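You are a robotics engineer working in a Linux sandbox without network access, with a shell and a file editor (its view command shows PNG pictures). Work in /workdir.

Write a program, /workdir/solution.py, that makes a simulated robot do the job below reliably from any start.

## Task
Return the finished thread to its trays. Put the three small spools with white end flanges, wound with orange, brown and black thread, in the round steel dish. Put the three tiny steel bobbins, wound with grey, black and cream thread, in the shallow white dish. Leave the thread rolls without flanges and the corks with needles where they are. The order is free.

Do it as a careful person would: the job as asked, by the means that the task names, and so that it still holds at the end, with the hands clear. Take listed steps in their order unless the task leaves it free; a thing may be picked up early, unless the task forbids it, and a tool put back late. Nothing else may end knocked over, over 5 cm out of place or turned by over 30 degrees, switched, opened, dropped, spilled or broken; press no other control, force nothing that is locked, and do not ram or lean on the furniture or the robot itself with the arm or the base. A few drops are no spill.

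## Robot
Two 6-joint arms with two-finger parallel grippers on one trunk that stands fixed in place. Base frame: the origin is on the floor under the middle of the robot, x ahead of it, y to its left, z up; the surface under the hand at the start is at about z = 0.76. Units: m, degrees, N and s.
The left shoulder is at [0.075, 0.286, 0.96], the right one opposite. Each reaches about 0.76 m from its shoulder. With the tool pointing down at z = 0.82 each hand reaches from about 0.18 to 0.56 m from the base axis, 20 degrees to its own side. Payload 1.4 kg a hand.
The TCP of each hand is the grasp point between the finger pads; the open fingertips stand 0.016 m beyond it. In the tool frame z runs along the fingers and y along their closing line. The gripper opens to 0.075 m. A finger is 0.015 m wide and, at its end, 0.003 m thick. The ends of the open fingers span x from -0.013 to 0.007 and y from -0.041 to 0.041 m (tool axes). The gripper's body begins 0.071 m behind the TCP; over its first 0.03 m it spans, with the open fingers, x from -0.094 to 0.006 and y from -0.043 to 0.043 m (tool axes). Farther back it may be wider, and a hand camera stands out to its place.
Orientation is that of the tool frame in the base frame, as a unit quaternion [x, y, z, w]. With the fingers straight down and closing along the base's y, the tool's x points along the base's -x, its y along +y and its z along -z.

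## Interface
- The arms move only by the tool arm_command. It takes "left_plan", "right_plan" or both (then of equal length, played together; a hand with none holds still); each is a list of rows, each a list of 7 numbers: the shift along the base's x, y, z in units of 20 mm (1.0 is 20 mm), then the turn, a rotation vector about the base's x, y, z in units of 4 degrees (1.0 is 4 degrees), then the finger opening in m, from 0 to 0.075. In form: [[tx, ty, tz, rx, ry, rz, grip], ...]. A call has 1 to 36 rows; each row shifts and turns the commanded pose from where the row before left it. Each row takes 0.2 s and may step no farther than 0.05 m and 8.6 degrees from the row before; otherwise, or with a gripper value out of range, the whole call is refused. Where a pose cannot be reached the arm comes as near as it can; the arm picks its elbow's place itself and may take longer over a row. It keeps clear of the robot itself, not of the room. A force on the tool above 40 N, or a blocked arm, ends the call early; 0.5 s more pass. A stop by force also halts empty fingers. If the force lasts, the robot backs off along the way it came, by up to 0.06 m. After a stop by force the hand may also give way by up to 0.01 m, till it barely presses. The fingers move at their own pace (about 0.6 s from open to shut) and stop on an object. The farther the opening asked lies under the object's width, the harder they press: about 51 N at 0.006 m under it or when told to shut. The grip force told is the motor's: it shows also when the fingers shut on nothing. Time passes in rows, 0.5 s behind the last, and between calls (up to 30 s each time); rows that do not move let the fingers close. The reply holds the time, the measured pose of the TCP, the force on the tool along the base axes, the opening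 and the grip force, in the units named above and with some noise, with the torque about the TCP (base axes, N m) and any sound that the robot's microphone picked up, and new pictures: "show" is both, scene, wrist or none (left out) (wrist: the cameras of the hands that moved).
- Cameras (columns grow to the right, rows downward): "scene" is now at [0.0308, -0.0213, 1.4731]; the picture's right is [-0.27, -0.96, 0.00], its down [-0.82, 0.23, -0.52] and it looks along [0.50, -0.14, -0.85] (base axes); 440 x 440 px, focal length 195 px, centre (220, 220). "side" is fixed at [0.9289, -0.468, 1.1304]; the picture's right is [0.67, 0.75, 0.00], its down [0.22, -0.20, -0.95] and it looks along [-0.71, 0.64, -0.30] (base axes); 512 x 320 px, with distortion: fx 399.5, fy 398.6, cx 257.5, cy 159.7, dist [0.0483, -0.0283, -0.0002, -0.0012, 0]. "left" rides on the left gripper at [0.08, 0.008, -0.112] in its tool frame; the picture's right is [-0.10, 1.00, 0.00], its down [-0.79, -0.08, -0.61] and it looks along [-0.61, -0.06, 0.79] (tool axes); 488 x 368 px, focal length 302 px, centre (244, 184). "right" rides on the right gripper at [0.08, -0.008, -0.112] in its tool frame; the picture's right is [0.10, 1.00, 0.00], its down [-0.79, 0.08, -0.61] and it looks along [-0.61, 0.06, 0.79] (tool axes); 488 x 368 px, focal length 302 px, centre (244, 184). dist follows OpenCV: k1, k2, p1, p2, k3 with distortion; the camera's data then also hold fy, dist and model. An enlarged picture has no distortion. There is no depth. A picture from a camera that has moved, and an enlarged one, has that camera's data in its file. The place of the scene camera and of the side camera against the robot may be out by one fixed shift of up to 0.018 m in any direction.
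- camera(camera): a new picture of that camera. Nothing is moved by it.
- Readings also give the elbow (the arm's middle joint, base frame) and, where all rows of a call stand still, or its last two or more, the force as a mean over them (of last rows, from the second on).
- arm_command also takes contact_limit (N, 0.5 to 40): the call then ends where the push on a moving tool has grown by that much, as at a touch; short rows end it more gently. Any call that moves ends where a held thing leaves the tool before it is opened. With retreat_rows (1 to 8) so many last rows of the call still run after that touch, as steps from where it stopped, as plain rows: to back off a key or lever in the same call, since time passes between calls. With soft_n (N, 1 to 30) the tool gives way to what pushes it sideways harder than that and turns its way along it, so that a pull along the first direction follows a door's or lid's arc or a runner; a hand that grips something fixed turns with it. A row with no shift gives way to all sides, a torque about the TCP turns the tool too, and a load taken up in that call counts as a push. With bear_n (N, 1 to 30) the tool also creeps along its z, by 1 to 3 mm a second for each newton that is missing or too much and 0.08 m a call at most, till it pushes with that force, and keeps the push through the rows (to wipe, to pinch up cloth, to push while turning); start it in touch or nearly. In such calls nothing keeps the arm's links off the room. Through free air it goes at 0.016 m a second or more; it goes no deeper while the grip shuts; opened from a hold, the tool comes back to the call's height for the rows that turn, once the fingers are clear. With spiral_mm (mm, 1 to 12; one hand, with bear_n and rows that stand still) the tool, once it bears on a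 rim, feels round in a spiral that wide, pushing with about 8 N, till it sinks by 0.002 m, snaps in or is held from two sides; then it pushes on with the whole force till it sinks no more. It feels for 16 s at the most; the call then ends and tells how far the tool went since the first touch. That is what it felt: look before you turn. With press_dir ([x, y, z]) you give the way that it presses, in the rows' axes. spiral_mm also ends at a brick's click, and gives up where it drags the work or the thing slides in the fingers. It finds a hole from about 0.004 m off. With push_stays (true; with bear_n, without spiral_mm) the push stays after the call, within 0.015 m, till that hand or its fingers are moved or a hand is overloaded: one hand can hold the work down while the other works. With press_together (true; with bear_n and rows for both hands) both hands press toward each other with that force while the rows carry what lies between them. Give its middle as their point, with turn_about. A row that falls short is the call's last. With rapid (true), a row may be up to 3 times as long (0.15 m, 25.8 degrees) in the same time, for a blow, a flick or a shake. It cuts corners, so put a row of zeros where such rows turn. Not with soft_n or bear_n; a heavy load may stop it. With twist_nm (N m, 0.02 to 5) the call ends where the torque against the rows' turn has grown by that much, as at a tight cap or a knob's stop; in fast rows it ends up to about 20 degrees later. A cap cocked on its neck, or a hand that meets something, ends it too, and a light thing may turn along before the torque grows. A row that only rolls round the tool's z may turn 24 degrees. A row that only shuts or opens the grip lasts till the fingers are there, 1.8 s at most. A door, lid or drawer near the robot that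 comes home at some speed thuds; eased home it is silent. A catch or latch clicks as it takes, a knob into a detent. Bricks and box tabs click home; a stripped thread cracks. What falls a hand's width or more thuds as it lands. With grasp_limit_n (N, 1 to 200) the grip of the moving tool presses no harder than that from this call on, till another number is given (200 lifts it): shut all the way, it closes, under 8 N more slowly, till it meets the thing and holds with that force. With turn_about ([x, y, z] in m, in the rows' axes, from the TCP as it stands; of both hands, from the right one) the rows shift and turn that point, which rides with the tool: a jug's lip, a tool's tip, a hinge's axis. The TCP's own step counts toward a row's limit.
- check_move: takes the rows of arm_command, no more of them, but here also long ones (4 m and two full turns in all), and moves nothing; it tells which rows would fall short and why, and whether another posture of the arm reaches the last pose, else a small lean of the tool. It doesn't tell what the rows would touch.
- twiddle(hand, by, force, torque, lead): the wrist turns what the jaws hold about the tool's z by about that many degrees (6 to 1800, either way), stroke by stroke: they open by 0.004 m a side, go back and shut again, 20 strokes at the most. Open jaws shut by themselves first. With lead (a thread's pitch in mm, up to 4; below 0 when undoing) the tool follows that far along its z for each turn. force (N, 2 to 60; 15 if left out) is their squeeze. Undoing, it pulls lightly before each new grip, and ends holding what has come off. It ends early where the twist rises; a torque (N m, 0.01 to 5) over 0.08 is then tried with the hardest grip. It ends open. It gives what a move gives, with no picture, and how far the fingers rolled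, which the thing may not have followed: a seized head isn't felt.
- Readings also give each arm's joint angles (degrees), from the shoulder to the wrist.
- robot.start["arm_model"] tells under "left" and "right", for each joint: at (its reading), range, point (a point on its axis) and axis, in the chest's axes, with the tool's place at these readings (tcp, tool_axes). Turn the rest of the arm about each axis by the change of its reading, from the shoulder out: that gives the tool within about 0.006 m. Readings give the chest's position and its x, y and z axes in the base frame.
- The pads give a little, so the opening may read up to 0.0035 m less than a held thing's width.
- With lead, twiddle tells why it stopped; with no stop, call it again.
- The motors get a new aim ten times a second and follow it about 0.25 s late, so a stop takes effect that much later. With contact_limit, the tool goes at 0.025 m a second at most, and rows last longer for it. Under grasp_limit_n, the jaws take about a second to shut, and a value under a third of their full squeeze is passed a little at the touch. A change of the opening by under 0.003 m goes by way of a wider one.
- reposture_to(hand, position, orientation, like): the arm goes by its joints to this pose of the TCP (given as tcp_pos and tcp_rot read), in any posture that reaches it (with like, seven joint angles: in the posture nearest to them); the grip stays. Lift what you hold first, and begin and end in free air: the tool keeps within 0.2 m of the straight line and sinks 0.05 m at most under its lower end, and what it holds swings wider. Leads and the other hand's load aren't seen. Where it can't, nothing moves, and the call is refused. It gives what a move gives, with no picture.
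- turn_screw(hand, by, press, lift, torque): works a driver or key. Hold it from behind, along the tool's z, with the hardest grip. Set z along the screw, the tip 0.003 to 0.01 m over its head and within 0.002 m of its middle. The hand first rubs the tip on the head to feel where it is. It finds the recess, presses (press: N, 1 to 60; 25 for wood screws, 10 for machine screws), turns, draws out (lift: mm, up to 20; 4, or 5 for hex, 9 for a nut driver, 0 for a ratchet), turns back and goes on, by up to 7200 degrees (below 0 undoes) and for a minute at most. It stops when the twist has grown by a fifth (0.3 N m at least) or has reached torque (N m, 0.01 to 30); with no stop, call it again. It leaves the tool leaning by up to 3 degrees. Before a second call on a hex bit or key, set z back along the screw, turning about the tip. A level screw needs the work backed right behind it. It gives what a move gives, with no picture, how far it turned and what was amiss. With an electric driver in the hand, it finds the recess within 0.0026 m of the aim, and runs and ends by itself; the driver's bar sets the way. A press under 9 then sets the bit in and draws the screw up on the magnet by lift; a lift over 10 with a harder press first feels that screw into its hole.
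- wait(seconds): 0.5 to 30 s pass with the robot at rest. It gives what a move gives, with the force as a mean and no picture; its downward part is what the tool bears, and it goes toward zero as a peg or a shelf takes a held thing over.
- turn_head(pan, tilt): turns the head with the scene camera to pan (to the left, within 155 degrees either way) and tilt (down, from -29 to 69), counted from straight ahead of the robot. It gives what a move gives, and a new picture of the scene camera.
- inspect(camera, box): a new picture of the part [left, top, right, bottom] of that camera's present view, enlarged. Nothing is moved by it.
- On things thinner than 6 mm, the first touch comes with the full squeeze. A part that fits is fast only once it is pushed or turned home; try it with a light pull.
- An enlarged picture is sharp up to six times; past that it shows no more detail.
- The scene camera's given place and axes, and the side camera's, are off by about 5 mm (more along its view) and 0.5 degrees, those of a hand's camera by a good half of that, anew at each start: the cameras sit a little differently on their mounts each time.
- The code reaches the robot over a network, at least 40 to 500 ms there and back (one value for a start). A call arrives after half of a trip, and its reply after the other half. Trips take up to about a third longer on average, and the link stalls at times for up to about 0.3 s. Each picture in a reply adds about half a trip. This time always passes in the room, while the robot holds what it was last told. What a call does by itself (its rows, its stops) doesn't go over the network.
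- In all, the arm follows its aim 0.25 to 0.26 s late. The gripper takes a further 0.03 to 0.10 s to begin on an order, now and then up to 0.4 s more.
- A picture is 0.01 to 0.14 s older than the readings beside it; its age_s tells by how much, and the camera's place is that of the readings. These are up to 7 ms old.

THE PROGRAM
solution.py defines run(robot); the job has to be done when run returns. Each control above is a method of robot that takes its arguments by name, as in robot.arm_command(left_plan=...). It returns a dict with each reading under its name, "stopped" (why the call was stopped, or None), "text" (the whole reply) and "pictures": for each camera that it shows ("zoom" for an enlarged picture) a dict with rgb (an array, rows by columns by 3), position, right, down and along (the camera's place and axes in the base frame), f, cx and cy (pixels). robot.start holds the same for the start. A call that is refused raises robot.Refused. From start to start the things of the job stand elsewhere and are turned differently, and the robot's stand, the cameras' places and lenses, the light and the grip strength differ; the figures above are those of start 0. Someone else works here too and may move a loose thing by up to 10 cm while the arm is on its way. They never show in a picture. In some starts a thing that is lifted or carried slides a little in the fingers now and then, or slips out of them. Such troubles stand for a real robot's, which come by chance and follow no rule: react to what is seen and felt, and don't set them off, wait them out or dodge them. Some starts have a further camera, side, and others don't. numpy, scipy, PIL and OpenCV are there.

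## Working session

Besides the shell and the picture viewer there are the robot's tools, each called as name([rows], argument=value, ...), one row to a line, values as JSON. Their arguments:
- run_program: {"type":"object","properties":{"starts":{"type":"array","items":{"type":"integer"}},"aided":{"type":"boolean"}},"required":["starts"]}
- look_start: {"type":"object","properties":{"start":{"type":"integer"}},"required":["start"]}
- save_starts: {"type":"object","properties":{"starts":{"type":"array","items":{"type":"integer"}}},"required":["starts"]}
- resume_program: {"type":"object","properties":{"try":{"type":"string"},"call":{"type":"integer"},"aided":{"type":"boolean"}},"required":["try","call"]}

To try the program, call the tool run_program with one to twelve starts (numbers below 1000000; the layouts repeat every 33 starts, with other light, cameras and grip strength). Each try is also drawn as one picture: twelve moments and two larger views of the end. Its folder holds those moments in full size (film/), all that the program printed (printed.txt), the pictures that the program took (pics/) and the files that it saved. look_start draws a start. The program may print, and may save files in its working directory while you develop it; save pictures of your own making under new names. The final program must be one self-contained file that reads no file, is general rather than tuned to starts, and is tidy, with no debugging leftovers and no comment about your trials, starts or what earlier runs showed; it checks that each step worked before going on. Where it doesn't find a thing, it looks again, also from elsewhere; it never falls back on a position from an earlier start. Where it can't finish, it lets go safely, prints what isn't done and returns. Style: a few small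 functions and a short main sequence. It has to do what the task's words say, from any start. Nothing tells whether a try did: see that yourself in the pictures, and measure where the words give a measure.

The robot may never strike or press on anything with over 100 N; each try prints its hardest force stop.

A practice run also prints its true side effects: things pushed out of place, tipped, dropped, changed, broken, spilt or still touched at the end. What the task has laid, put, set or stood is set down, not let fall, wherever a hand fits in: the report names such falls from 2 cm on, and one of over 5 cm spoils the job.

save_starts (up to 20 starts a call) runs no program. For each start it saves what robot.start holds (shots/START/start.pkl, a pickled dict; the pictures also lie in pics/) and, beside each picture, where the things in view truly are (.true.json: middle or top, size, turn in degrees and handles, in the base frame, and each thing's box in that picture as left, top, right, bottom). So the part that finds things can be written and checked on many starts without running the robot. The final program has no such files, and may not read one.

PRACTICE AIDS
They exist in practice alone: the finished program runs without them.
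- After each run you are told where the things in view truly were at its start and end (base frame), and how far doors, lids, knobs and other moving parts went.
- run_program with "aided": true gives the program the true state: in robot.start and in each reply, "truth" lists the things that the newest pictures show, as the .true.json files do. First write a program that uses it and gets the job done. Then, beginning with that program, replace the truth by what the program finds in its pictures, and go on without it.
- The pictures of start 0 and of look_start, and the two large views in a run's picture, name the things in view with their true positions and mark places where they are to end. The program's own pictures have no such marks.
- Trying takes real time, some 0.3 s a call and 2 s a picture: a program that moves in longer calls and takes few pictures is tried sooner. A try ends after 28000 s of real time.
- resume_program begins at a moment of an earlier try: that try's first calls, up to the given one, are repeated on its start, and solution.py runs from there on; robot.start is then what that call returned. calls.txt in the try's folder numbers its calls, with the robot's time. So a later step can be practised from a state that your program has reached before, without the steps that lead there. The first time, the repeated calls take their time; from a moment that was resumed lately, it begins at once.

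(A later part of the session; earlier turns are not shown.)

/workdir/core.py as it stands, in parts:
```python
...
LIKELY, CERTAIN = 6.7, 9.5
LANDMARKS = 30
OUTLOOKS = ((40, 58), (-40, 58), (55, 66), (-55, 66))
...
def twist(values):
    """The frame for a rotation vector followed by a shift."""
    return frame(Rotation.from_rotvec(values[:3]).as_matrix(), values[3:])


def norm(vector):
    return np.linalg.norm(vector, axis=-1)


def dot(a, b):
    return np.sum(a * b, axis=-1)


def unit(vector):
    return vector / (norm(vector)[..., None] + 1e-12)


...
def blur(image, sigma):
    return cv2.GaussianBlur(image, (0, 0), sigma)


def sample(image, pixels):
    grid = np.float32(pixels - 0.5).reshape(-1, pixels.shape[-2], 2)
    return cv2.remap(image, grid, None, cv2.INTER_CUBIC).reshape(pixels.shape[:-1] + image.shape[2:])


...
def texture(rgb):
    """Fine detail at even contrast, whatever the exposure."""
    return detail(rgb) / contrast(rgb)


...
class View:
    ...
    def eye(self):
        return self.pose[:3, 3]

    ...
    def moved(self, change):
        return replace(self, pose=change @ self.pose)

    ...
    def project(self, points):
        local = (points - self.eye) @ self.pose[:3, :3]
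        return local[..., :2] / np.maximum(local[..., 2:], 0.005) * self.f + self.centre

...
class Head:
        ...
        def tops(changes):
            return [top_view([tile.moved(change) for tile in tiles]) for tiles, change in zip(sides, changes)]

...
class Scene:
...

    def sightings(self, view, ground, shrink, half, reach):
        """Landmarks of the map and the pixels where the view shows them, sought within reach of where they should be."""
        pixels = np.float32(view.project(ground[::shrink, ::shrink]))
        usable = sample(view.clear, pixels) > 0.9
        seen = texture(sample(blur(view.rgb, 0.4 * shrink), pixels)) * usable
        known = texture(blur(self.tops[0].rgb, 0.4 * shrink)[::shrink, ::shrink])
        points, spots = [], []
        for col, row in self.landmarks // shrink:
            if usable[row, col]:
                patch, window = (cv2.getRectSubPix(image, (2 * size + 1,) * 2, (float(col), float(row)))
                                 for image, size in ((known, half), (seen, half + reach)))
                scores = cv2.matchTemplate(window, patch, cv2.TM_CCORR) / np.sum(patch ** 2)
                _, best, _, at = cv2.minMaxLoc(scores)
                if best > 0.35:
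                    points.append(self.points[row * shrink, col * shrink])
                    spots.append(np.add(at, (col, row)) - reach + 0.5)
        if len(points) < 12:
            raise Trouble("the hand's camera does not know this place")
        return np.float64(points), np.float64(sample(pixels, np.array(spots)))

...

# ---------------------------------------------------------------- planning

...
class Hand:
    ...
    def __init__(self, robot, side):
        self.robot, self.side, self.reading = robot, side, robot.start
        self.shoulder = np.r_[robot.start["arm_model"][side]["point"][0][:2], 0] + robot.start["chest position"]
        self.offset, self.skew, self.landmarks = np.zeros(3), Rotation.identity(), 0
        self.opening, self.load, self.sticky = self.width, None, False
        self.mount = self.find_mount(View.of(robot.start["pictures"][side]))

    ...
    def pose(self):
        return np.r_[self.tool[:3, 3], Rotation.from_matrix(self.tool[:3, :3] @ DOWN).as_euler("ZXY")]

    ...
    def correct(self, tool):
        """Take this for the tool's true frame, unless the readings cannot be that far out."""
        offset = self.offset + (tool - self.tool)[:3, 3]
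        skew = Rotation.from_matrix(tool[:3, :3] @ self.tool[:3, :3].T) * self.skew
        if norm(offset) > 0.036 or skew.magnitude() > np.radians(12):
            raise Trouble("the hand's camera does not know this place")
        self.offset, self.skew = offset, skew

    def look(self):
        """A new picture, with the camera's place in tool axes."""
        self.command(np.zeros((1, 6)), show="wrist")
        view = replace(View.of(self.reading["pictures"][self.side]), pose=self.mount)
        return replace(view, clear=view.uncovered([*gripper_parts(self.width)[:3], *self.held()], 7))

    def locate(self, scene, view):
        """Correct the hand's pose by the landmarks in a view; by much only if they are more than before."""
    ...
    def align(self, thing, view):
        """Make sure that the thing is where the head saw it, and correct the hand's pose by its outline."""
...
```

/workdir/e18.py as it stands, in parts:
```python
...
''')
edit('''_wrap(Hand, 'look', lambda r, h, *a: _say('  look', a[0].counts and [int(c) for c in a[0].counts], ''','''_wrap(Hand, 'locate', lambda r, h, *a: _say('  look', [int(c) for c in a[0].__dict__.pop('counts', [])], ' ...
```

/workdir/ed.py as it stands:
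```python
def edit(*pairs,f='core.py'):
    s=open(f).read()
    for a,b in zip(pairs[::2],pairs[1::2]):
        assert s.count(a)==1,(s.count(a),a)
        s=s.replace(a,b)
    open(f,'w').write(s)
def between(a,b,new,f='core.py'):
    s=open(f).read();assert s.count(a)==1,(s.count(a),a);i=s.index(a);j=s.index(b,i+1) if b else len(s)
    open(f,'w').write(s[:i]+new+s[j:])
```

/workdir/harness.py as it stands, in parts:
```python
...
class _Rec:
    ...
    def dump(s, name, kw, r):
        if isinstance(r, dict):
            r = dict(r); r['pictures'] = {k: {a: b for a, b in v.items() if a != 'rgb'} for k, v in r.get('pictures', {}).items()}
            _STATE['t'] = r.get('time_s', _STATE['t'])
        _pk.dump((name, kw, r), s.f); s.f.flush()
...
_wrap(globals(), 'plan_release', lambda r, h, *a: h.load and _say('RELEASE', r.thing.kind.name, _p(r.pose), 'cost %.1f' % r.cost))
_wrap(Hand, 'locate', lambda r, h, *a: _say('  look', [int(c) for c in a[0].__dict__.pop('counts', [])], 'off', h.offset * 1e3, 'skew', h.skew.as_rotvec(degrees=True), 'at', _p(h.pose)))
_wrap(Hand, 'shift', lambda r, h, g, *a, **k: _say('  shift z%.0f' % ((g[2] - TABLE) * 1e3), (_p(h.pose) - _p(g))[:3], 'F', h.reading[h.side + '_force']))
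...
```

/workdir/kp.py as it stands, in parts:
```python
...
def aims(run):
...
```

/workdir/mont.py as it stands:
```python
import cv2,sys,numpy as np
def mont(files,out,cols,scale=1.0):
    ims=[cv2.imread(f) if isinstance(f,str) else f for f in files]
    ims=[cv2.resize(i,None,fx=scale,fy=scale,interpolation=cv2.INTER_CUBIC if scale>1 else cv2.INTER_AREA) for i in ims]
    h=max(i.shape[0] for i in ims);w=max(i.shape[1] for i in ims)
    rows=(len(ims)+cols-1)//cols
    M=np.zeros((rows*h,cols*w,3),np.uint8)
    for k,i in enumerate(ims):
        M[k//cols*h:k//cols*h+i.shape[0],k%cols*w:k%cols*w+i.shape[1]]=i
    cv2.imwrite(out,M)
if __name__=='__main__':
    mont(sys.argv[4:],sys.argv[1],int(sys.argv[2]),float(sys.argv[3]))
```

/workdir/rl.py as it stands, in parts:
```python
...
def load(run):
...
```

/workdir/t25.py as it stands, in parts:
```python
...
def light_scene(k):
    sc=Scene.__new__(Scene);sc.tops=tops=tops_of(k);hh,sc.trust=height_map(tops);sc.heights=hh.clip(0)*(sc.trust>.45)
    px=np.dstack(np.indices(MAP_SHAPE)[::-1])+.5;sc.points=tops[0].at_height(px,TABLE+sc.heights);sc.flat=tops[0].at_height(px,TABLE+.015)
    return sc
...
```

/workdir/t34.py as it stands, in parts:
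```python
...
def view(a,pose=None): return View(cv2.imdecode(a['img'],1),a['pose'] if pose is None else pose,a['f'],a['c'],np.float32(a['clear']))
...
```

```bash
cd /workdir && sed -n 750,1005p core.py; cat t55.py t25.py
```

```text
    def tool(self):
        rotation = self.skew * Rotation.from_quat(self.reading[f"{self.side}_tcp_rot"])
        return frame(rotation.as_matrix(), self.offset + self.reading[f"{self.side}_tcp_pos"])

    @property
    def pose(self):
        return np.r_[self.tool[:3, 3], Rotation.from_matrix(self.tool[:3, :3] @ DOWN).as_euler("ZXY")]

    def find_mount(self, view):
        """Where the camera sits on the tool, from where it sees the fingers."""
        view = view.moved(np.linalg.inv(self.tool))
        edge = segments(subdivided(FINGER_EDGE + [0, self.width / 2, 0], 0.002))
        edges = np.r_[edge, edge * [1, -1, 1]]
        shift, _ = best_of(lambda x: view.agreement(edges + x[:, None]), [0.003] * 3, 1500)
        return frame(position=-shift) @ view.pose

    def stretch(self, pose):
        """How much farther elbow and wrist let the arm stretch at a pose, the wrist's roll and the arm's direction."""
        tool = self.skew.inv().as_matrix() @ attitude(pose)
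        wrist = pose[..., :3] - self.offset + tool @ WRIST - self.shoulder
        outward = unit(wrist * [1, 1, 0])
        aside = np.cross(UP, outward)
        hinge = unit(np.cross(aside, tool[..., 2]))
        link = np.cross(hinge, aside)
        arm = wrist - 0.074 * link - 0.02 * outward
        bend = np.arcsin(unit(arm)[..., 2]) - np.arcsin(dot(link, outward))
        slack = 0.516 * np.cos(np.maximum(bend - 0.14, 0.2)) - norm(arm)
        return slack, np.arccos(dot(hinge, tool[..., 0]).clip(-1, 1)), outward

    def strain(self, pose):
        """The cost of a pose that takes the arm to its limits or its camera too low."""
        slack, roll, _ = self.stretch(pose)
        camera_height = attitude(pose)[..., 2, :] @ self.mount[:3, 3]
        return (beyond(0.035, slack, 0.025) + beyond(0.01, slack, 0.003) + beyond(roll, 1.83, 0.05)
                + beyond(np.abs(pose[..., 3]), 2.6, 0.05) + beyond(0.062, camera_height, 0.014))

    def reachable(self, path):
        """The path, drawn in where it would overstretch the arm; further in the midst of a turn."""
        slack, _, outward = self.stretch(path)
        turning = np.abs(path[:, 3] - path[[0, -1], 3:4]).min(axis=0).clip(0, 1)
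        return path + np.minimum(slack - 0.025 * turning, 0)[:, None] * outward @ np.eye(3, 6)

    def command(self, rows, **options):
        plan = {f"{self.side}_plan": [[*map(float, row), float(self.opening)] for row in rows]}
        self.reading = self.robot.arm_command(**plan, grasp_limit_n=8, **options)
        if self.load and self.width < 0.003:
            self.load, self.sticky = None, False
            raise Trouble("the fingers are empty")
        if self.reading["stopped"]:
            raise Trouble(f"the {self.side} arm was stopped: {self.reading['stopped']}")

    def grip(self, opening):
        self.opening = opening
        self.command(np.zeros((3, 6)))

    def let_go(self):
        """Open, draw back and feel that the fingers are empty. A load that clung before is wiped off on the table."""
        load, self.load = self.load, None
        self.grip(min(self.width + 0.009, 0.075))
        if self.sticky:
            self.wipe()
        self.shift(raised(backed(self.pose, 0.045), 0.012), tries=1)
        self.grip(0)
        self.sticky = self.width > 0.005
        if self.sticky:
            self.load = load
            raise Trouble(f"the {load.kind.name} clings to a finger")

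    def wipe(self):
        pressed, stroke = raised(self.pose, -0.012), 0.024 * unit(self.tool[:2, 1]) @ np.eye(2, 6)
        self.opening = min(self.width + 0.025, 0.075)
        self.move(pressed, pressed + stroke, pressed - stroke, raised(pressed, 0.012), step=0.008)

    def move(self, *goals, step=0.03):
        """Go through the goals, and end with a fading wiggle that frees the joints from their friction."""
        scale = np.repeat([1, 0.3], 3)
        path = subdivided(np.array([self.pose, *goals]) * scale, step) / scale
        path[1:] = self.reachable(path)[1:]
        turns = Rotation.from_matrix(attitude(path[1:]) @ np.swapaxes(attitude(path[:-1]), 1, 2))
        outward = self.stretch(path[-1])[2]
        wiggle = np.outer(np.diff([0, 0, 1.1, -1.1, 0.85, -0.7, 0.55, -0.4, 0]), WIGGLE @ [outward, np.cross(UP, outward), UP])
        rows = np.r_[np.c_[np.diff(path[:, :3], axis=0), turns.as_rotvec(degrees=True)], wiggle] / np.repeat([0.02, 4], 3)
        for first in range(0, len(rows), 36):
            self.command(rows[first:first + 36])

    def shift(self, goal, tolerance=0.002, tries=2):
        """Go slowly to the goal without turning; tells what is still missing."""
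        for _ in range(tries):
            if norm((goal - self.pose)[:3]) > tolerance:
                self.move(np.r_[goal[:3], self.pose[3:]], step=0.008)
        return (goal - self.pose)[:3]

    def travel(self, room, goal):
        """Rise as far as needed to clear what is on the way, then go over the goal."""
        body = np.concatenate([gripper(max(self.width, self.opening)), *self.held()])
        path = np.linspace(self.pose, goal, 25)
        path[:, 2] = max(goal[2], self.pose[2])
        while room.clearance(carried(self.reachable(path), body)).min() < 0.025 and path[0, 2] < TABLE + 0.14:
            path = raised(path, 0.005)
        self.landmarks = 0
        self.shift(path[0], 0.008)
        self.move(path[-1])
        if norm((self.pose - path[-1])[:3]) > 0.04:
            raise Trouble(f"the {self.side} arm does not get there")

    def held(self):
        return [self.load.surface(0.005)] if self.load else []

    def park(self):
        """Go up and aside, out of the head's view."""
        rest = np.array([0.33, np.copysign(0.37, self.shoulder[1]), TABLE + 0.13, 0, 0, 0])
        if self.pose[2] < TABLE + 0.075:
            self.shift(backed(self.pose, 0.03), tries=1)
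        if norm((self.pose - rest)[:3]) > 0.04:
            self.move(np.r_[self.pose[:2], max(self.pose[2], rest[2]), self.pose[3:]], rest)
        if norm((self.pose - rest)[:3]) > 0.04:
            self.reading = self.robot.reposture_to(hand=self.side, position=raised(rest, 0.02)[:3].tolist(), orientation=[0, 1, 0, 0])

    def correct(self, tool):
        """Take this for the tool's true frame, unless the readings cannot be that far out."""
        offset = self.offset + (tool - self.tool)[:3, 3]
        skew = Rotation.from_matrix(tool[:3, :3] @ self.tool[:3, :3].T) * self.skew
        if norm(offset) > 0.036 or skew.magnitude() > np.radians(12):
            raise Trouble("the hand's camera does not know this place")
        self.offset, self.skew = offset, skew

    def look(self):
        """A new picture, with the camera's place in tool axes."""
        self.command(np.zeros((1, 6)), show="wrist")
        view = replace(View.of(self.reading["pictures"][self.side]), pose=self.mount)
        return replace(view, clear=view.uncovered([*gripper_parts(self.width)[:3], *self.held()], 7))

    def locate(self, scene, view):
        """Correct the hand's pose by the landmarks in a view; by much only if they are more than before."""
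        with suppress(Trouble):
            located, count = scene.located(view.moved(self.tool))
            tool = located.pose @ np.linalg.inv(self.mount)
            if count >= LANDMARKS and (count > self.landmarks or norm((tool - self.tool)[:3, 3]) < 0.005):
                self.correct(tool)
                self.landmarks = max(self.landmarks, count)

    def align(self, thing, view):
        """Make sure that the thing is where the head saw it, and correct the hand's pose by its outline."""
        freedom, least = (0.007, 0.006, 0.05), thing.kind.likeness
        if thing.kind in HOME:
            freedom = (0.003, 0.0005, 0) if self.landmarks else (0.006, 0.003, 0)
            least += 0.2 * (thing.score < LIKELY)
        views = [view.shrunk(scale).moved(self.tool) for scale in thing.kind.scales]
        seen = fitted(thing, views, *freedom, 1600, carried(self.pose, WRIST)[0])
        if seen.score < least:
            raise Trouble(f"the {thing.kind.name} is not where it was")
        self.correct(twist([*np.cross(seen.axis, thing.axis), *thing.centre]) @ frame(position=-seen.centre) @ self.tool)

    def aim_at(self, scene, thing):
        view = self.look()
        if thing.kind not in HOME.values():
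            self.locate(scene, view)
        if thing.kind != BARE_TABLE:
            self.align(thing, view)


# ---------------------------------------------------------------- the job

def pick_up(hand, scene, room, grasp):
    reel, near = grasp.thing, backed(grasp.pose, 0.03)
    hand.opening = grasp.opening
    hand.travel(room, raised(near, 0.04))
    for height in (0.04, 0.01):
        hand.move(raised(near, height))
        hand.aim_at(scene, reel)
    hand.shift(backed(grasp.pose, 2 * reel.extent(UP) + 0.002), 0.0015)
    hand.aim_at(scene, reel)
    hand.shift(backed(grasp.pose, 2 * reel.extent(UP)), 0.0025)
    if norm(hand.shift(grasp.pose)) > 0.008:
        raise Trouble(f"the fingers do not get down to the {reel.kind.name}")
    hand.load = in_hand(reel, hand.pose)
    hand.grip(0)
    if min(abs(hand.width - size) for size in (2 * reel.kind.radius, reel.kind.length)) > 0.005:
        hand.let_go()
        raise Trouble(f"the fingers did not close on the {reel.kind.name}")


def put_down(hand, scene, room, release):
    hand.travel(room, raised(release.pose, 0.045))
    for height in (0.045, 0.03):
        hand.move(raised(release.pose, height), step=0.015)
        hand.aim_at(scene, release.thing)
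    for height in (0.025, 0):
        hand.shift(raised(release.pose, height), tries=1)
    hand.shift(np.r_[hand.pose[:2], release.pose[2:]], 0.008, tries=1)
    if norm((hand.pose - release.pose)[:3]) > 0.016:
        raise Trouble(f"the {hand.load.kind.name} does not get down")
    hand.let_go()


def look_around(head, hands, history):
    """Survey the table; from further outlooks while a reel is missing and none is clearly seen to fetch."""
    def promise(scene):
        reel = choose_reel(scene, history)
        return reel.score if reel else not scene.shortfall()

    for hand in hands:
        hand.park()
    delivered = {kind: sum(plan.thing.kind == dish for plan in history) for kind, dish in HOME.items()}
    scenes, all_delivered = [], min(delivered.values()) >= COUNT
    for outlook in OUTLOOKS:
        with suppress(Trouble):
            scenes.append(scene := head.survey(*outlook, delivered))
            if any(hand.load for hand in hands) or promise(scene) > LIKELY or all_delivered and not scene.shortfall():
                return scene
    if not scenes:
        raise Trouble("the dishes are not in sight")
    return max(scenes, key=promise)


def carry_one(hands, scene, history):
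    """Put down the reel that a hand still holds, or else fetch the next one. Tells whether there was one."""
    hand, origin = max(hands, key=lambda hand: bool(hand.load)), None
    reel = None if hand.load else choose_reel(scene, history)
    room = scene.room(reel)
    if reel:
        (hand, grasp), origin = choose_grasp(hands, scene, room, reel, history), reel.centre
        history.append(grasp)
        pick_up(hand, scene, room, grasp)
    if not hand.load:
        return False
    release = choose_release(hand, scene, room, hand.load, origin)
    put_down(hand, scene, room, release)
    history.append(release)
    return True


def stand_clear(hand, scene):
    """Leave what the hand still holds on the bare table, and take the hand away."""
    with suppress(Trouble, hand.robot.Refused):
        if hand.load:
            room = scene.room()
            put_down(hand, scene, room, plan_release(hand, scene, room, hand.load, room.bare_spot()))
    with suppress(Trouble, hand.robot.Refused):
        hand.park()


def run(robot):
    head, hands = Head(robot), [Hand(robot, side) for side in ("left", "right")]
    scene, history = None, []
    for _ in range(ROUNDS):
        try:
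            scene = look_around(head, hands, history)
            if not carry_one(hands, scene, history):
                break
        except (Trouble, robot.Refused) as trouble:
            print(f"Looking again: {trouble}")
    for hand in hands:
        stand_clear(hand, scene)
    shortfall = scene.shortfall() if scene else "the dishes were not found"
    print(f"Not done: {shortfall}" if shortfall else "Done: all spools and bobbins are in their dishes")
"""Variants of the landmark search, each from zero offset and skew."""
from t25 import *
from multiprocessing import Pool
import os
def resect(view, points, pixels, tolerance,k,warm=False):
    local = (points - view.eye) @ view.pose[:3, :3]
    ok, turn, shift, kept = cv2.solvePnPRansac(local, (pixels - view.centre) / view.f, np.eye(3), None, iterationsCount=3000, reprojectionError=tolerance / view.f, confidence=0.9999, flags=cv2.SOLVEPNP_AP3P)
    if not ok or len(kept) < 10: raise Trouble("x")
    placed=lambda x: replace(view, pose=view.pose @ twist(x))
    misses=lambda x,kept: np.r_[(placed(x).project(points[kept]) - pixels[kept]).ravel(), np.tile(np.r_[x[:3] / 0.1, x[3:] / 0.02],k)]
    x = least_squares(misses, np.zeros(6), args=(kept.ravel(),), x_scale=0.01).x
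    x = least_squares(misses, x, args=(slice(None),), loss="cauchy", f_scale=tolerance / 3, x_scale=0.01).x
    return placed(x), (np.sum(norm(placed(x).project(points) - pixels) < tolerance),len(points))
def near(v,s,r):
    m=norm(s[0]-v.eye)<r
    if m.sum()<12: raise Trouble('x')
    return s[0][m],s[1][m]
def job(run):
    f=f'v/r55_{run}.pkl'
    if os.path.exists(f): return pickle.load(open(f,'rb'))
    last=None;o=[]
    for n,k,h,t in aims(run):
        if h.load: continue
        if k is not last: sc,last=light_scene(k),k;o.append([])
        h.offset,h.skew=np.zeros(3),Rotation.identity();v=view_of(h);r={}
        def rest(w):
            w,c2=resect(v,*sc.sightings(w,sc.points,1,11,12),3,4)
            w,c3=resect(v,*sc.sightings(w,sc.points,1,9,4),2,4)
            return w,c2,c3
        def rec(name,w,*c):
            T=w.pose@np.linalg.inv(h.mount);r[name]=(T-h.tool)[:3,3]*1e3,Rotation.from_matrix(T[:3,:3]@h.tool[:3,:3].T).as_rotvec(degrees=True),c
        with suppress(Trouble):
            s1=sc.sightings(v,sc.flat,2,10,35)
            with suppress(Trouble): rec('cur',*rest(resect(v,*s1,8,34)[0]))
            with suppress(Trouble):
                w=resect(v,*near(v,s1,.3),8,10)[0]
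                w=resect(v,*sc.sightings(w,sc.points,2,10,20),6,10)[0]
                rec('near2',*rest(w))
            with suppress(Trouble):
                w=resect(v,*s1,8,10)[0]
                w=resect(v,*sc.sightings(w,sc.points,2,10,20),6,10)[0]
                rec('all2',*rest(w))
        o[-1].append((run,n,t.kind.name,r))
    pickle.dump(o,open(f,'wb'));return o
if __name__=='__main__':
    with Pool(2) as p: R=sum(p.map(job,sys.argv[1:],1),[])
    if len(sys.argv)<5:
      for ap in R:
        for l in ap: print(l[0][4:],l[1],l[2][0],' | '.join('%s %s %s %d/%d'%(m,r[0].round().astype(int).tolist(),r[1].round().astype(int).tolist(),*r[2][0]) for m,r in l[3].items()))
"""Cache the prior and located view of every aim, with the truth."""
from kp import *
cv2.setNumThreads(1)
def light_scene(k):
    sc=Scene.__new__(Scene);sc.tops=tops=tops_of(k);hh,sc.trust=height_map(tops);sc.heights=hh.clip(0)*(sc.trust>.45)
    px=np.dstack(np.indices(MAP_SHAPE)[::-1])+.5;sc.points=tops[0].at_height(px,TABLE+sc.heights);sc.flat=tops[0].at_height(px,TABLE+.015)
    return sc
if __name__=='__main__':
  for run in sys.argv[1:]:
    last=None;out=[];d,L=load(run)
    for n,k,h,t in aims(run):
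        if k is not last: sc,last=light_scene(k),k
        v=view_of(h);sc.counts=None
        try: w=sc.located(v)[0].pose
        except Trouble: w=None
        T=[(x.kind.name,x.centre,x.axis) for x in truth(L,n,n)]
        ld=h.load and (h.load.kind.name,h.load.centre,h.load.axis)
        out.append(dict(run=run,n=n,img=cv2.imencode('.png',v.rgb)[1],pose=v.pose,f=v.f,c=v.centre,clear=np.uint8(v.clear),located=w,counts=sc.counts,hand=h.pose,mount=h.mount,width=h.width,side=h.side,thing=(t.kind.name,t.centre,t.axis),things=k[3],load=ld,truth=T))
    pickle.dump(out,open(f'runs/{run}/aims.pkl','wb'))
```

```bash
cd /workdir && cat kp.py rl.py | head -80; ls runs | tail -32; ls v | grep r56
```

```text
from rl import *
from core import *
import core,sys,time
from mont import mont
np.set_printoptions(precision=1,suppress=True,linewidth=200)
KN={k.name:k for k in (SPOOL,BOBBIN,STEEL_DISH,WHITE_DISH,BARE_TABLE)}
TK={'thread spool':SPOOL,'bobbin':BOBBIN,'bobbin dish':STEEL_DISH,'button dish':WHITE_DISH}
def th(t): return t and Thing(KN[t[0]],*t[1:])
def keeps(d):
    f=open(d+'/keep.pkl','rb')
    while True:
        try:yield pickle.load(f)
        except EOFError:return
def tops_of(k): return [View(cv2.imdecode(t[0],1),*t[1:]) for t in k[2]]
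def aims(run):
    d,L=load(run)
    for k in keeps(d):
        if k[0]=='scene': sc=k;continue
        _,n,side,mount,off,skew,ld,thing=k
        if n>=len(L) or side not in L[n][2]['pictures']: continue
        h=Hand.__new__(Hand);h.side,h.reading,h.mount,h.offset,h.skew,h.load=side,pic(L,n),mount,off,Rotation.from_rotvec(skew),th(ld)
        h.command=lambda *a,**k:None;h.shoulder=np.array([.06,.3 if side=='left' else -.3,.96])
        yield n,sc,h,th(thing)
def view_of(h):
    view=replace(View.of(h.reading['pictures'][h.side]),pose=h.mount)
    view.clear=view.uncovered([*gripper_parts(h.width)[:3],*h.held()],7)
    return view.moved(h.tool)
def draw(v,things,cols=((0,0,255),(0,255,0)),text='',sc=1):
    im=cv2.resize(v.rgb[...,::-1],None,fx=sc,fy=sc,interpolation=cv2.INTER_CUBIC)
    if v.clear is not None: cv2.drawContours(im,[c*sc for c in cv2.findContours(np.uint8(v.clear),cv2.RETR_LIST,cv2.CHAIN_APPROX_SIMPLE)[0]],-1,(255,100,0),1)
    for t,c in zip(things,list(cols)+[cols[-1]]*20):
        for p in v.drawn(t.outline(v.eye))[0]: cv2.circle(im,tuple(int(x) for x in p*sc),1,c,-1)
    cv2.putText(im,text,(4,im.shape[0]-8),0,.55,(0,255,255),1)
    return im
def truth(L,a,b):
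    T={}
    for n in range(max(a,0),b+1):
        for t in L[n][2].get('truth',[]):
            if t['name'] in TK: T[t['name'],tuple(np.round(np.array(t['centre'])/.004))]=t
    o=[]
    for t in T.values():
        y=np.radians(t['yaw']+90);tl=np.radians(t['tilt'])
        o.append(Thing(TK[t['name']],np.array(t['centre']),np.array([np.cos(y)*np.sin(tl),np.sin(y)*np.sin(tl),np.cos(tl)])))
    return o
import pickle,glob,cv2,numpy as np
def load(run):
    d=glob.glob(f'runs/{run}')[0];f=open(d+'/log.pkl','rb');L=[]
    while True:
        try:L.append(pickle.load(f))
        except EOFError:break
    files={k:iter(sorted(glob.glob(f'{d}/pics/*_{k}.png'),key=lambda p:int(p.split('/')[-1].split('_')[0]))) for k in('left','right','scene','side','zoom')}
    for _,_,r in L:
        if isinstance(r,dict):
            for k,v in r['pictures'].items(): v['file']=next(files[k],None)
    return d,L
def pic(L,n):
    r=dict(L[n][2]);r['pictures']={k:dict(v,rgb=cv2.imread(v['file'])[...,::-1].copy()) for k,v in r['pictures'].items()}
    return r
015_start12
016_start12
017_start11
017_start12
017_start13
017_start16
017_start21
017_start22
017_start27
017_start3
017_start31
017_start7
018_start17
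018_start18
018_start21
018_start24
018_start25
018_start26
018_start28
018_start29
018_start3
018_start32
019_start1026
019_start10861
019_start2057
019_start3115
019_start4229
019_start5340
019_start6406
019_start7518
019_start8633
019_start9748
r56_019_start3115.pkl
r56_019_start5340.pkl
```

```bash
cd /workdir && time timeout 560 python t56.py 019_start1026 019_start2057 019_start4229 019_start6406 019_start7518 019_start8633 019_start9748 019_start10861 | tail -5; ls v | grep r56
```

```text
r56_019_start1026.pkl
r56_019_start10861.pkl
r56_019_start2057.pkl
r56_019_start3115.pkl
r56_019_start4229.pkl
r56_019_start5340.pkl
r56_019_start6406.pkl
r56_019_start7518.pkl
r56_019_start8633.pkl
r56_019_start9748.pkl
real	6m9.480s
user	11m57.416s
sys	0m1.191s
```

```bash
cd /workdir && cat > t57.py <<'E'
import pickle,glob,numpy as np,itertools
R=sum((pickle.load(open(f,'rb')) for f in sorted(glob.glob('v/r56_*'))),[])
print(len(R),'approaches')
for idx in range(3):
  L=[ap[idx] for ap in R if len(ap)>idx and ap[idx][4]]
  print('look',idx,len(L))
  best=[max(l[4].values(),key=lambda r:r['d2']) for l in L]
  print(' best d2 sorted',np.sort([b['d2'] for b in best])[:12].round(2),'median',np.median([b['d2'] for b in best]).round(2))
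  print(' wrong d2 top',np.sort([r['d2'] for l,b in zip(L,best) for r in l[4].values() if np.linalg.norm(r['off']-b['off'])>6])[::-1][:12].round(2))
  for pn in ('zero','used')[idx>0:]:
    for k in (1,2,3,4):
      for sub in itertools.combinations((.22,.3,9,0),k):
        bad=0;miss=0
        for l,b in zip(L,best):
            c=[l[4][pn,s] for s in sub if (pn,s) in l[4]]
            c=max(c,key=lambda r:r['d2']) if c else None
            if c is None or c['d2']<.3: miss+=1
            elif np.linalg.norm(c['off']-b['off'])>5: bad+=1
        print('  ',pn,sub,'miss',miss,'bad',bad,end=';')
      print()
for ap in R:
  if min(max([r['d2'] for r in l[4].values()]+[0]) for l in ap)<.36:
    for l in ap:
      if l[4]:
        b=max(l[4].values(),key=lambda r:r['d2']);print(l[0][4:],l[1:4],b['off'].round(),b['skew'].round(),'%(c)d/%(tot)d d2 %(d2).2f fit %(fit).2f'%b,np.linalg.norm(b['dev']).round())
    print()
E
python t57.py
```

```text
64 approaches
look 0 64
 best d2 sorted [0.28 0.42 0.43 0.43 0.44 0.44 0.45 0.46 0.46 0.49 0.5  0.51] median 0.6
 wrong d2 top [0.45 0.45 0.44 0.4  0.4  0.36 0.35 0.34 0.34 0.34 0.34 0.32]
   zero (0.22,) miss 11 bad 2;   zero (0.3,) miss 2 bad 1;   zero (9,) miss 3 bad 0;   zero (0,) miss 22 bad 4;
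   zero (0.22, 0.3) miss 2 bad 1;   zero (0.22, 9) miss 2 bad 0;   zero (0.22, 0) miss 6 bad 1;   zero (0.3, 9) miss 1 bad 1;   zero (0.3, 0) miss 1 bad 1;   zero (9, 0) miss 3 bad 0;
   zero (0.22, 0.3, 9) miss 1 bad 1;   zero (0.22, 0.3, 0) miss 1 bad 1;   zero (0.22, 9, 0) miss 2 bad 0;   zero (0.3, 9, 0) miss 1 bad 1;
   zero (0.22, 0.3, 9, 0) miss 1 bad 1;
   used (0.22,) miss 12 bad 3;   used (0.3,) miss 2 bad 1;   used (9,) miss 2 bad 2;   used (0,) miss 9 bad 4;
   used (0.22, 0.3) miss 2 bad 1;   used (0.22, 9) miss 2 bad 1;   used (0.22, 0) miss 4 bad 2;   used (0.3, 9) miss 2 bad 1;   used (0.3, 0) miss 1 bad 1;   used (9, 0) miss 1 bad 1;
   used (0.22, 0.3, 9) miss 2 bad 1;   used (0.22, 0.3, 0) miss 1 bad 1;   used (0.22, 9, 0) miss 1 bad 1;   used (0.3, 9, 0) miss 1 bad 1;
   used (0.22, 0.3, 9, 0) miss 1 bad 1;
look 1 63
 best d2 sorted [0.32 0.36 0.37 0.39 0.41 0.42 0.43 0.44 0.44 0.44 0.45 0.45] median 0.54
 wrong d2 top [0.41 0.35 0.34 0.33 0.3  0.28 0.25 0.2  0.14 0.14 0.12 0.11]
   used (0.22,) miss 11 bad 1;   used (0.3,) miss 2 bad 2;   used (9,) miss 2 bad 2;   used (0,) miss 2 bad 0;
   used (0.22, 0.3) miss 2 bad 1;   used (0.22, 9) miss 1 bad 1;   used (0.22, 0) miss 0 bad 0;   used (0.3, 9) miss 1 bad 0;   used (0.3, 0) miss 0 bad 0;   used (9, 0) miss 1 bad 1;
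   used (0.22, 0.3, 9) miss 1 bad 0;   used (0.22, 0.3, 0) miss 0 bad 0;   used (0.22, 9, 0) miss 0 bad 0;   used (0.3, 9, 0) miss 0 bad 0;
   used (0.22, 0.3, 9, 0) miss 0 bad 0;
look 2 62
 best d2 sorted [0.11 0.28 0.33 0.36 0.36 0.37 0.39 0.39 0.39 0.39 0.4  0.41] median 0.52
 wrong d2 top [0.51 0.51 0.44 0.37 0.35 0.32 0.28 0.27 0.26 0.26 0.25 0.22]
   used (0.22,) miss 14 bad 4;   used (0.3,) miss 11 bad 1;   used (9,) miss 8 bad 2;   used (0,) miss 2 bad 0;
   used (0.22, 0.3) miss 9 bad 1;   used (0.22, 9) miss 6 bad 2;   used (0.22, 0) miss 2 bad 0;   used (0.3, 9) miss 7 bad 1;   used (0.3, 0) miss 2 bad 0;   used (9, 0) miss 2 bad 0;
   used (0.22, 0.3, 9) miss 6 bad 1;   used (0.22, 0.3, 0) miss 2 bad 0;   used (0.22, 9, 0) miss 2 bad 0;   used (0.3, 9, 0) miss 2 bad 0;
   used (0.22, 0.3, 9, 0) miss 2 bad 0;
start2057 (102, 'left', 'spool') [ -7. -11.   5.] [-1. -3.  0.] 121/290 d2 0.44 fit 0.71 0.0
start2057 (104, 'left', 'spool') [ -9. -11.   7.] [-0. -4.  0.] 62/209 d2 0.32 fit 0.71 0.0
start2057 (107, 'left', 'spool') [ -8. -11.   5.] [-0. -4.  0.] 74/207 d2 0.36 fit 0.72 1.0

start3115 (254, 'left', 'spool') [ 14. -14.   0.] [ 1. -6. -6.] 94/397 d2 0.28 fit 0.46 2.0

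start5340 (147, 'left', 'bobbin') [-11.  -0.   1.] [-1.  1.  4.] 157/424 d2 0.54 fit 0.67 1.0
start5340 (149, 'left', 'bobbin') [-11.   0.  -0.] [-1.  1.  4.] 85/263 d2 0.39 fit 0.73 1.0
start5340 (152, 'left', 'bobbin') [-52.  42.  29.] [-1.  5.  5.] 33/198 d2 0.11 fit 0.10 7.0

start8633 (225, 'left', 'bobbin') [ 9.  8. -0.] [1. 1. 2.] 199/551 d2 0.45 fit 0.95 2.0
start8633 (227, 'left', 'bobbin') [ 9.  8. -1.] [1. 1. 2.] 138/442 d2 0.36 fit 0.80 3.0
start8633 (230, 'left', 'bobbin') [ 9.  9. -1.] [1. 1. 2.] 91/332 d2 0.28 fit 0.76 3.0

start9748 (183, 'left', 'bobbin') [ 6. -4. -1.] [ 2. -6. -5.] 123/467 d2 0.43 fit 0.93 2.0
start9748 (185, 'left', 'bobbin') [ 4. -5. -1.] [ 2. -6. -5.] 104/428 d2 0.41 fit 0.79 2.0
start9748 (187, 'left', 'bobbin') [ 5. -4. -1.] [ 2. -7. -5.] 70/335 d2 0.33 fit 0.87 2.0
```

```bash
cd /workdir && cat > e20.py <<'E'
from ed import *
between('    def sightings(self, view','# ---------------------------------------------------------------- planning','''    def overlay(self, view, ground, shrink):
        """A hand's view laid over the map: its pixel for each place, where it has clear sight, and the detail in both."""
        pixels = np.float32(view.project(ground[::shrink, ::shrink]))
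        usable = sample(view.clear, pixels) > 0.9
        seen = texture(sample(blur(view.rgb, 0.4 * shrink), pixels)) * usable
        return pixels, usable, seen, texture(blur(self.tops[0].rgb, 0.4 * shrink)[::shrink, ::shrink])

    def likeness(self, view):
        """How well a hand's view agrees with the map; near ground counts the most."""
        _, usable, seen, known = self.overlay(view, self.points, 2)
        weights = usable * (self.trust[::2, ::2] > 0.45) / norm(self.points[::2, ::2] - view.eye).clip(0.12) ** 1.5
        return dot(unit((weights * seen).ravel()), unit((weights * known).ravel()))

    def sightings(self, view, ground, shrink, half, reach):
        """Rows of a landmark's point and the pixel where the view shows it, sought within reach of where it should be."""
        pixels, usable, seen, known = self.overlay(view, ground, shrink)
        found = []
        for col, row in self.landmarks // shrink:
            if usable[row, col]:
                patch, window = (cv2.getRectSubPix(image, (2 * size + 1,) * 2, (float(col), float(row)))
                                 for image, size in ((known, half), (seen, half + reach)))
                _, best, _, at = cv2.minMaxLoc(cv2.matchTemplate(window, patch, cv2.TM_CCORR))
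                if best > 0.35 * np.sum(patch ** 2):
                    spot = np.add([at], (col, row)) - reach + 0.5
                    found.append([*self.points[row * shrink, col * shrink], *sample(pixels, spot)[0]])
        return np.float64(found).reshape(-1, 5)

    def located(self, view):
        """A hand's view at the place that agrees best with the map, out of several that its landmarks suggest."""
        def refined(guess, reach):
            for *search, tolerance in ((2, 10, reach, 6), (1, 11, 12, 3), (1, 9, 4, 2)):
                guess = resected(view, self.sightings(guess, self.points, *search), tolerance)
            return guess

        rough = self.sightings(view, self.flat, 2, 10, 35)
        near = rough[norm(rough[:, :3] - view.eye) < 0.3]
        guesses = [view, refined(view, 8), *(refined(resected(view, rows, 8), 20) for rows in (rough, near))]
        best = max(guesses, key=self.likeness)
        return max(best, refined(best, 8), key=self.likeness)


def resected(view, sightings, tolerance):
    """The view placed so that as many of the sighted points as possible fall on their pixels; unmoved if too few do."""
    if len(sightings) < 12:
        return view
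    points, pixels = sightings[:, :3], sightings[:, 3:]
    ok, _, _, kept = cv2.solvePnPRansac((points - view.eye) @ view.pose[:3, :3], (pixels - view.centre) / view.f,
                                        np.eye(3), None, iterationsCount=3000, confidence=0.9999,
                                        reprojectionError=tolerance / view.f, flags=cv2.SOLVEPNP_AP3P)
    if not ok or len(kept) < 10:
        return view

    def placed(x):
        return replace(view, pose=view.pose @ twist(x))

    def misses(x, kept):
        doubt = np.tile(x / np.repeat([0.1, 0.02], 3), tolerance + 2)
        return np.r_[(placed(x).project(points[kept]) - pixels[kept]).ravel(), doubt]

    x = least_squares(misses, np.zeros(6), args=(kept.ravel(),), x_scale=0.01).x
    return placed(least_squares(misses, x, args=(slice(None),), loss="cauchy", f_scale=tolerance / 3, x_scale=0.01).x)


''')
between('    def locate(self, scene, view):','    def align(','''    def locate(self, scene, view):
        """Correct the hand's pose by where a view lies in the map, if it is clearly found there."""
        located = scene.located(view.moved(self.tool))
        if scene.likeness(located) > FAMILIAR:
            with suppress(Trouble):
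                self.correct(located.pose @ np.linalg.inv(self.mount))
                self.anchored, self.usual = True, (self.offset, self.skew)

''')
edit('LANDMARKS = 30','FAMILIAR = 0.27',
'''        self.offset, self.skew, self.landmarks = np.zeros(3), Rotation.identity(), 0
        self.opening, self.load, self.sticky = self.width, None, False''',
'''        self.offset, self.skew = self.usual = np.zeros(3), Rotation.identity()
        self.opening, self.load, self.sticky, self.anchored = self.width, None, False, False''',
'        self.landmarks = 0\n','',
'if self.landmarks else','if self.anchored else',
'''        """Go up and aside, out of the head's view."""
''','''        """Go up and aside, out of the head's view, and keep only the correction that the map gave."""
        (self.offset, self.skew), self.anchored = self.usual, False
''')
edit("""[int(c) for c in a[0].__dict__.pop('counts', [])]""","""'%.2f' % a[0].likeness(a[1].moved(h.tool))""",f='harness.py')
E
python e20.py && cat > t58.py <<'E'
"""Replay the new locate+align chain on logged aims."""
from t25 import *
from multiprocessing import Pool
def job(run):
    last=None;o=[];usual={s:(np.zeros(3),Rotation.identity()) for s in('left','right')}
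    for n,k,h,t in aims(run):
        if h.load: continue
        if k is not last: sc,last=light_scene(k),k;o.append([]);cur=usual[h.side];anch=False
        logged=h.offset
        h.offset,h.skew=cur;h.usual=usual[h.side];h.anchored=anch
        t0=time.process_time();v=h.look();h.locate(sc,v);lk=sc.likeness(v.moved(h.tool));off=h.offset.copy();dt=time.process_time()-t0
        try: h.align(t,v);ok=1
        except Trouble: ok=0
        o[-1].append((run,n,h.side,t.kind.name,lk,off*1e3,h.skew.as_rotvec(degrees=True),(h.offset-off)*1e3,ok,dt,logged*1e3))
        cur=h.offset,h.skew;usual[h.side]=h.usual;anch=h.anchored
    pickle.dump(o,open(f'v/r58_{run}.pkl','wb'));return o
if __name__=='__main__':
    with Pool(2) as p: R=sum(p.map(job,sys.argv[1:],1),[])
    print(len(R),'approaches; time per look %.1f'%np.mean([l[9] for ap in R for l in ap]))
    for ap in R:
        if min(l[4] for l in ap)<.33 or not all(l[8] for l in ap) or np.ptp([l[5]+l[7] for l in ap],axis=0).max()>4.5 or max(norm(l[7]) for l in ap)>4.5:
            for l in ap: print(l[0],l[1],l[2][0],l[3][0],'%.2f'%l[4],l[5].round(),l[6].round(),l[7].round(),l[8],'was',l[10].round())
            print()
E
time timeout 575 python t58.py $(ls runs | grep 019_)
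```

```text
64 approaches; time per look 2.2
019_start3115 254 l s 0.32 [ 12. -13.  -2.] [ 1. -7. -5.] [-2. -2. -0.] 1 was [-7.  2.  8.]

019_start4229 182 r b 0.60 [6. 4. 2.] [ 2. -1.  1.] [-1.  3.  0.] 1 was [0. 0. 0.]
019_start4229 184 r b 0.49 [7. 3. 2.] [ 2. -1.  1.] [-2.  4.  0.] 1 was [5. 7. 2.]
019_start4229 187 r b 0.47 [7. 3. 2.] [ 2. -1.  1.] [-2.  5.  0.] 1 was [5. 7. 2.]

019_start7518 23 r s 0.41 [ 15. -14.  -1.] [ 1.  5. -2.] [-4.  2. -0.] 1 was [0. 0. 0.]
019_start7518 25 r s 0.43 [ 13. -13.  -3.] [-0.  5. -2.] [-4.  3. -0.] 1 was [  9. -11.  -4.]
019_start7518 28 r s 0.42 [ 14. -14.  -2.] [ 0.  5. -2.] [-4.  2. -0.] 1 was [  9. -11.  -4.]

019_start8633 225 l b 0.45 [ 9.  8. -0.] [1. 1. 2.] [-1. -2. -0.] 1 was [11. 12.  1.]
019_start8633 227 l b 0.36 [ 9.  8. -1.] [1. 1. 2.] [-2. -2. -0.] 1 was [ 8.  7. -1.]
019_start8633 230 l b 0.28 [ 9.  9. -2.] [1. 1. 2.] [-1. -3. -0.] 1 was [ 8.  6. -1.]

real	5m17.446s
user	9m54.501s
sys	0m1.427s
```

```bash
cd /workdir && cp core.py core_v14.py && cat core.py harness.py > solution.py && python -c "import solution" && python -c "
print([n%33 for n in (1026, 2057, 3115, 4229, 5340, 6406, 7518, 8633, 9748, 10861)])
import random;random.seed(1)
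L=list(range(33));random.shuffle(L)
S=[33*random.randrange(400,30000)+l for l in L];print(L);print(S)"
```

```text
[3, 11, 13, 5, 27, 4, 27, 20, 13, 4]
[2, 17, 10, 30, 27, 22, 7, 16, 5, 1, 9, 21, 18, 11, 31, 26, 19, 13, 23, 0, 25, 29, 6, 12, 20, 28, 14, 24, 15, 3, 32, 4, 8]
[469625, 798089, 44593, 583767, 252939, 839014, 486691, 549334, 611033, 265222, 387000, 262866, 745092, 249788, 836053, 510206, 326554, 36445, 463244, 918885, 614914, 707747, 121314, 214215, 693746, 795724, 943088, 333720, 143928, 816786, 372965, 981622, 793361]
```

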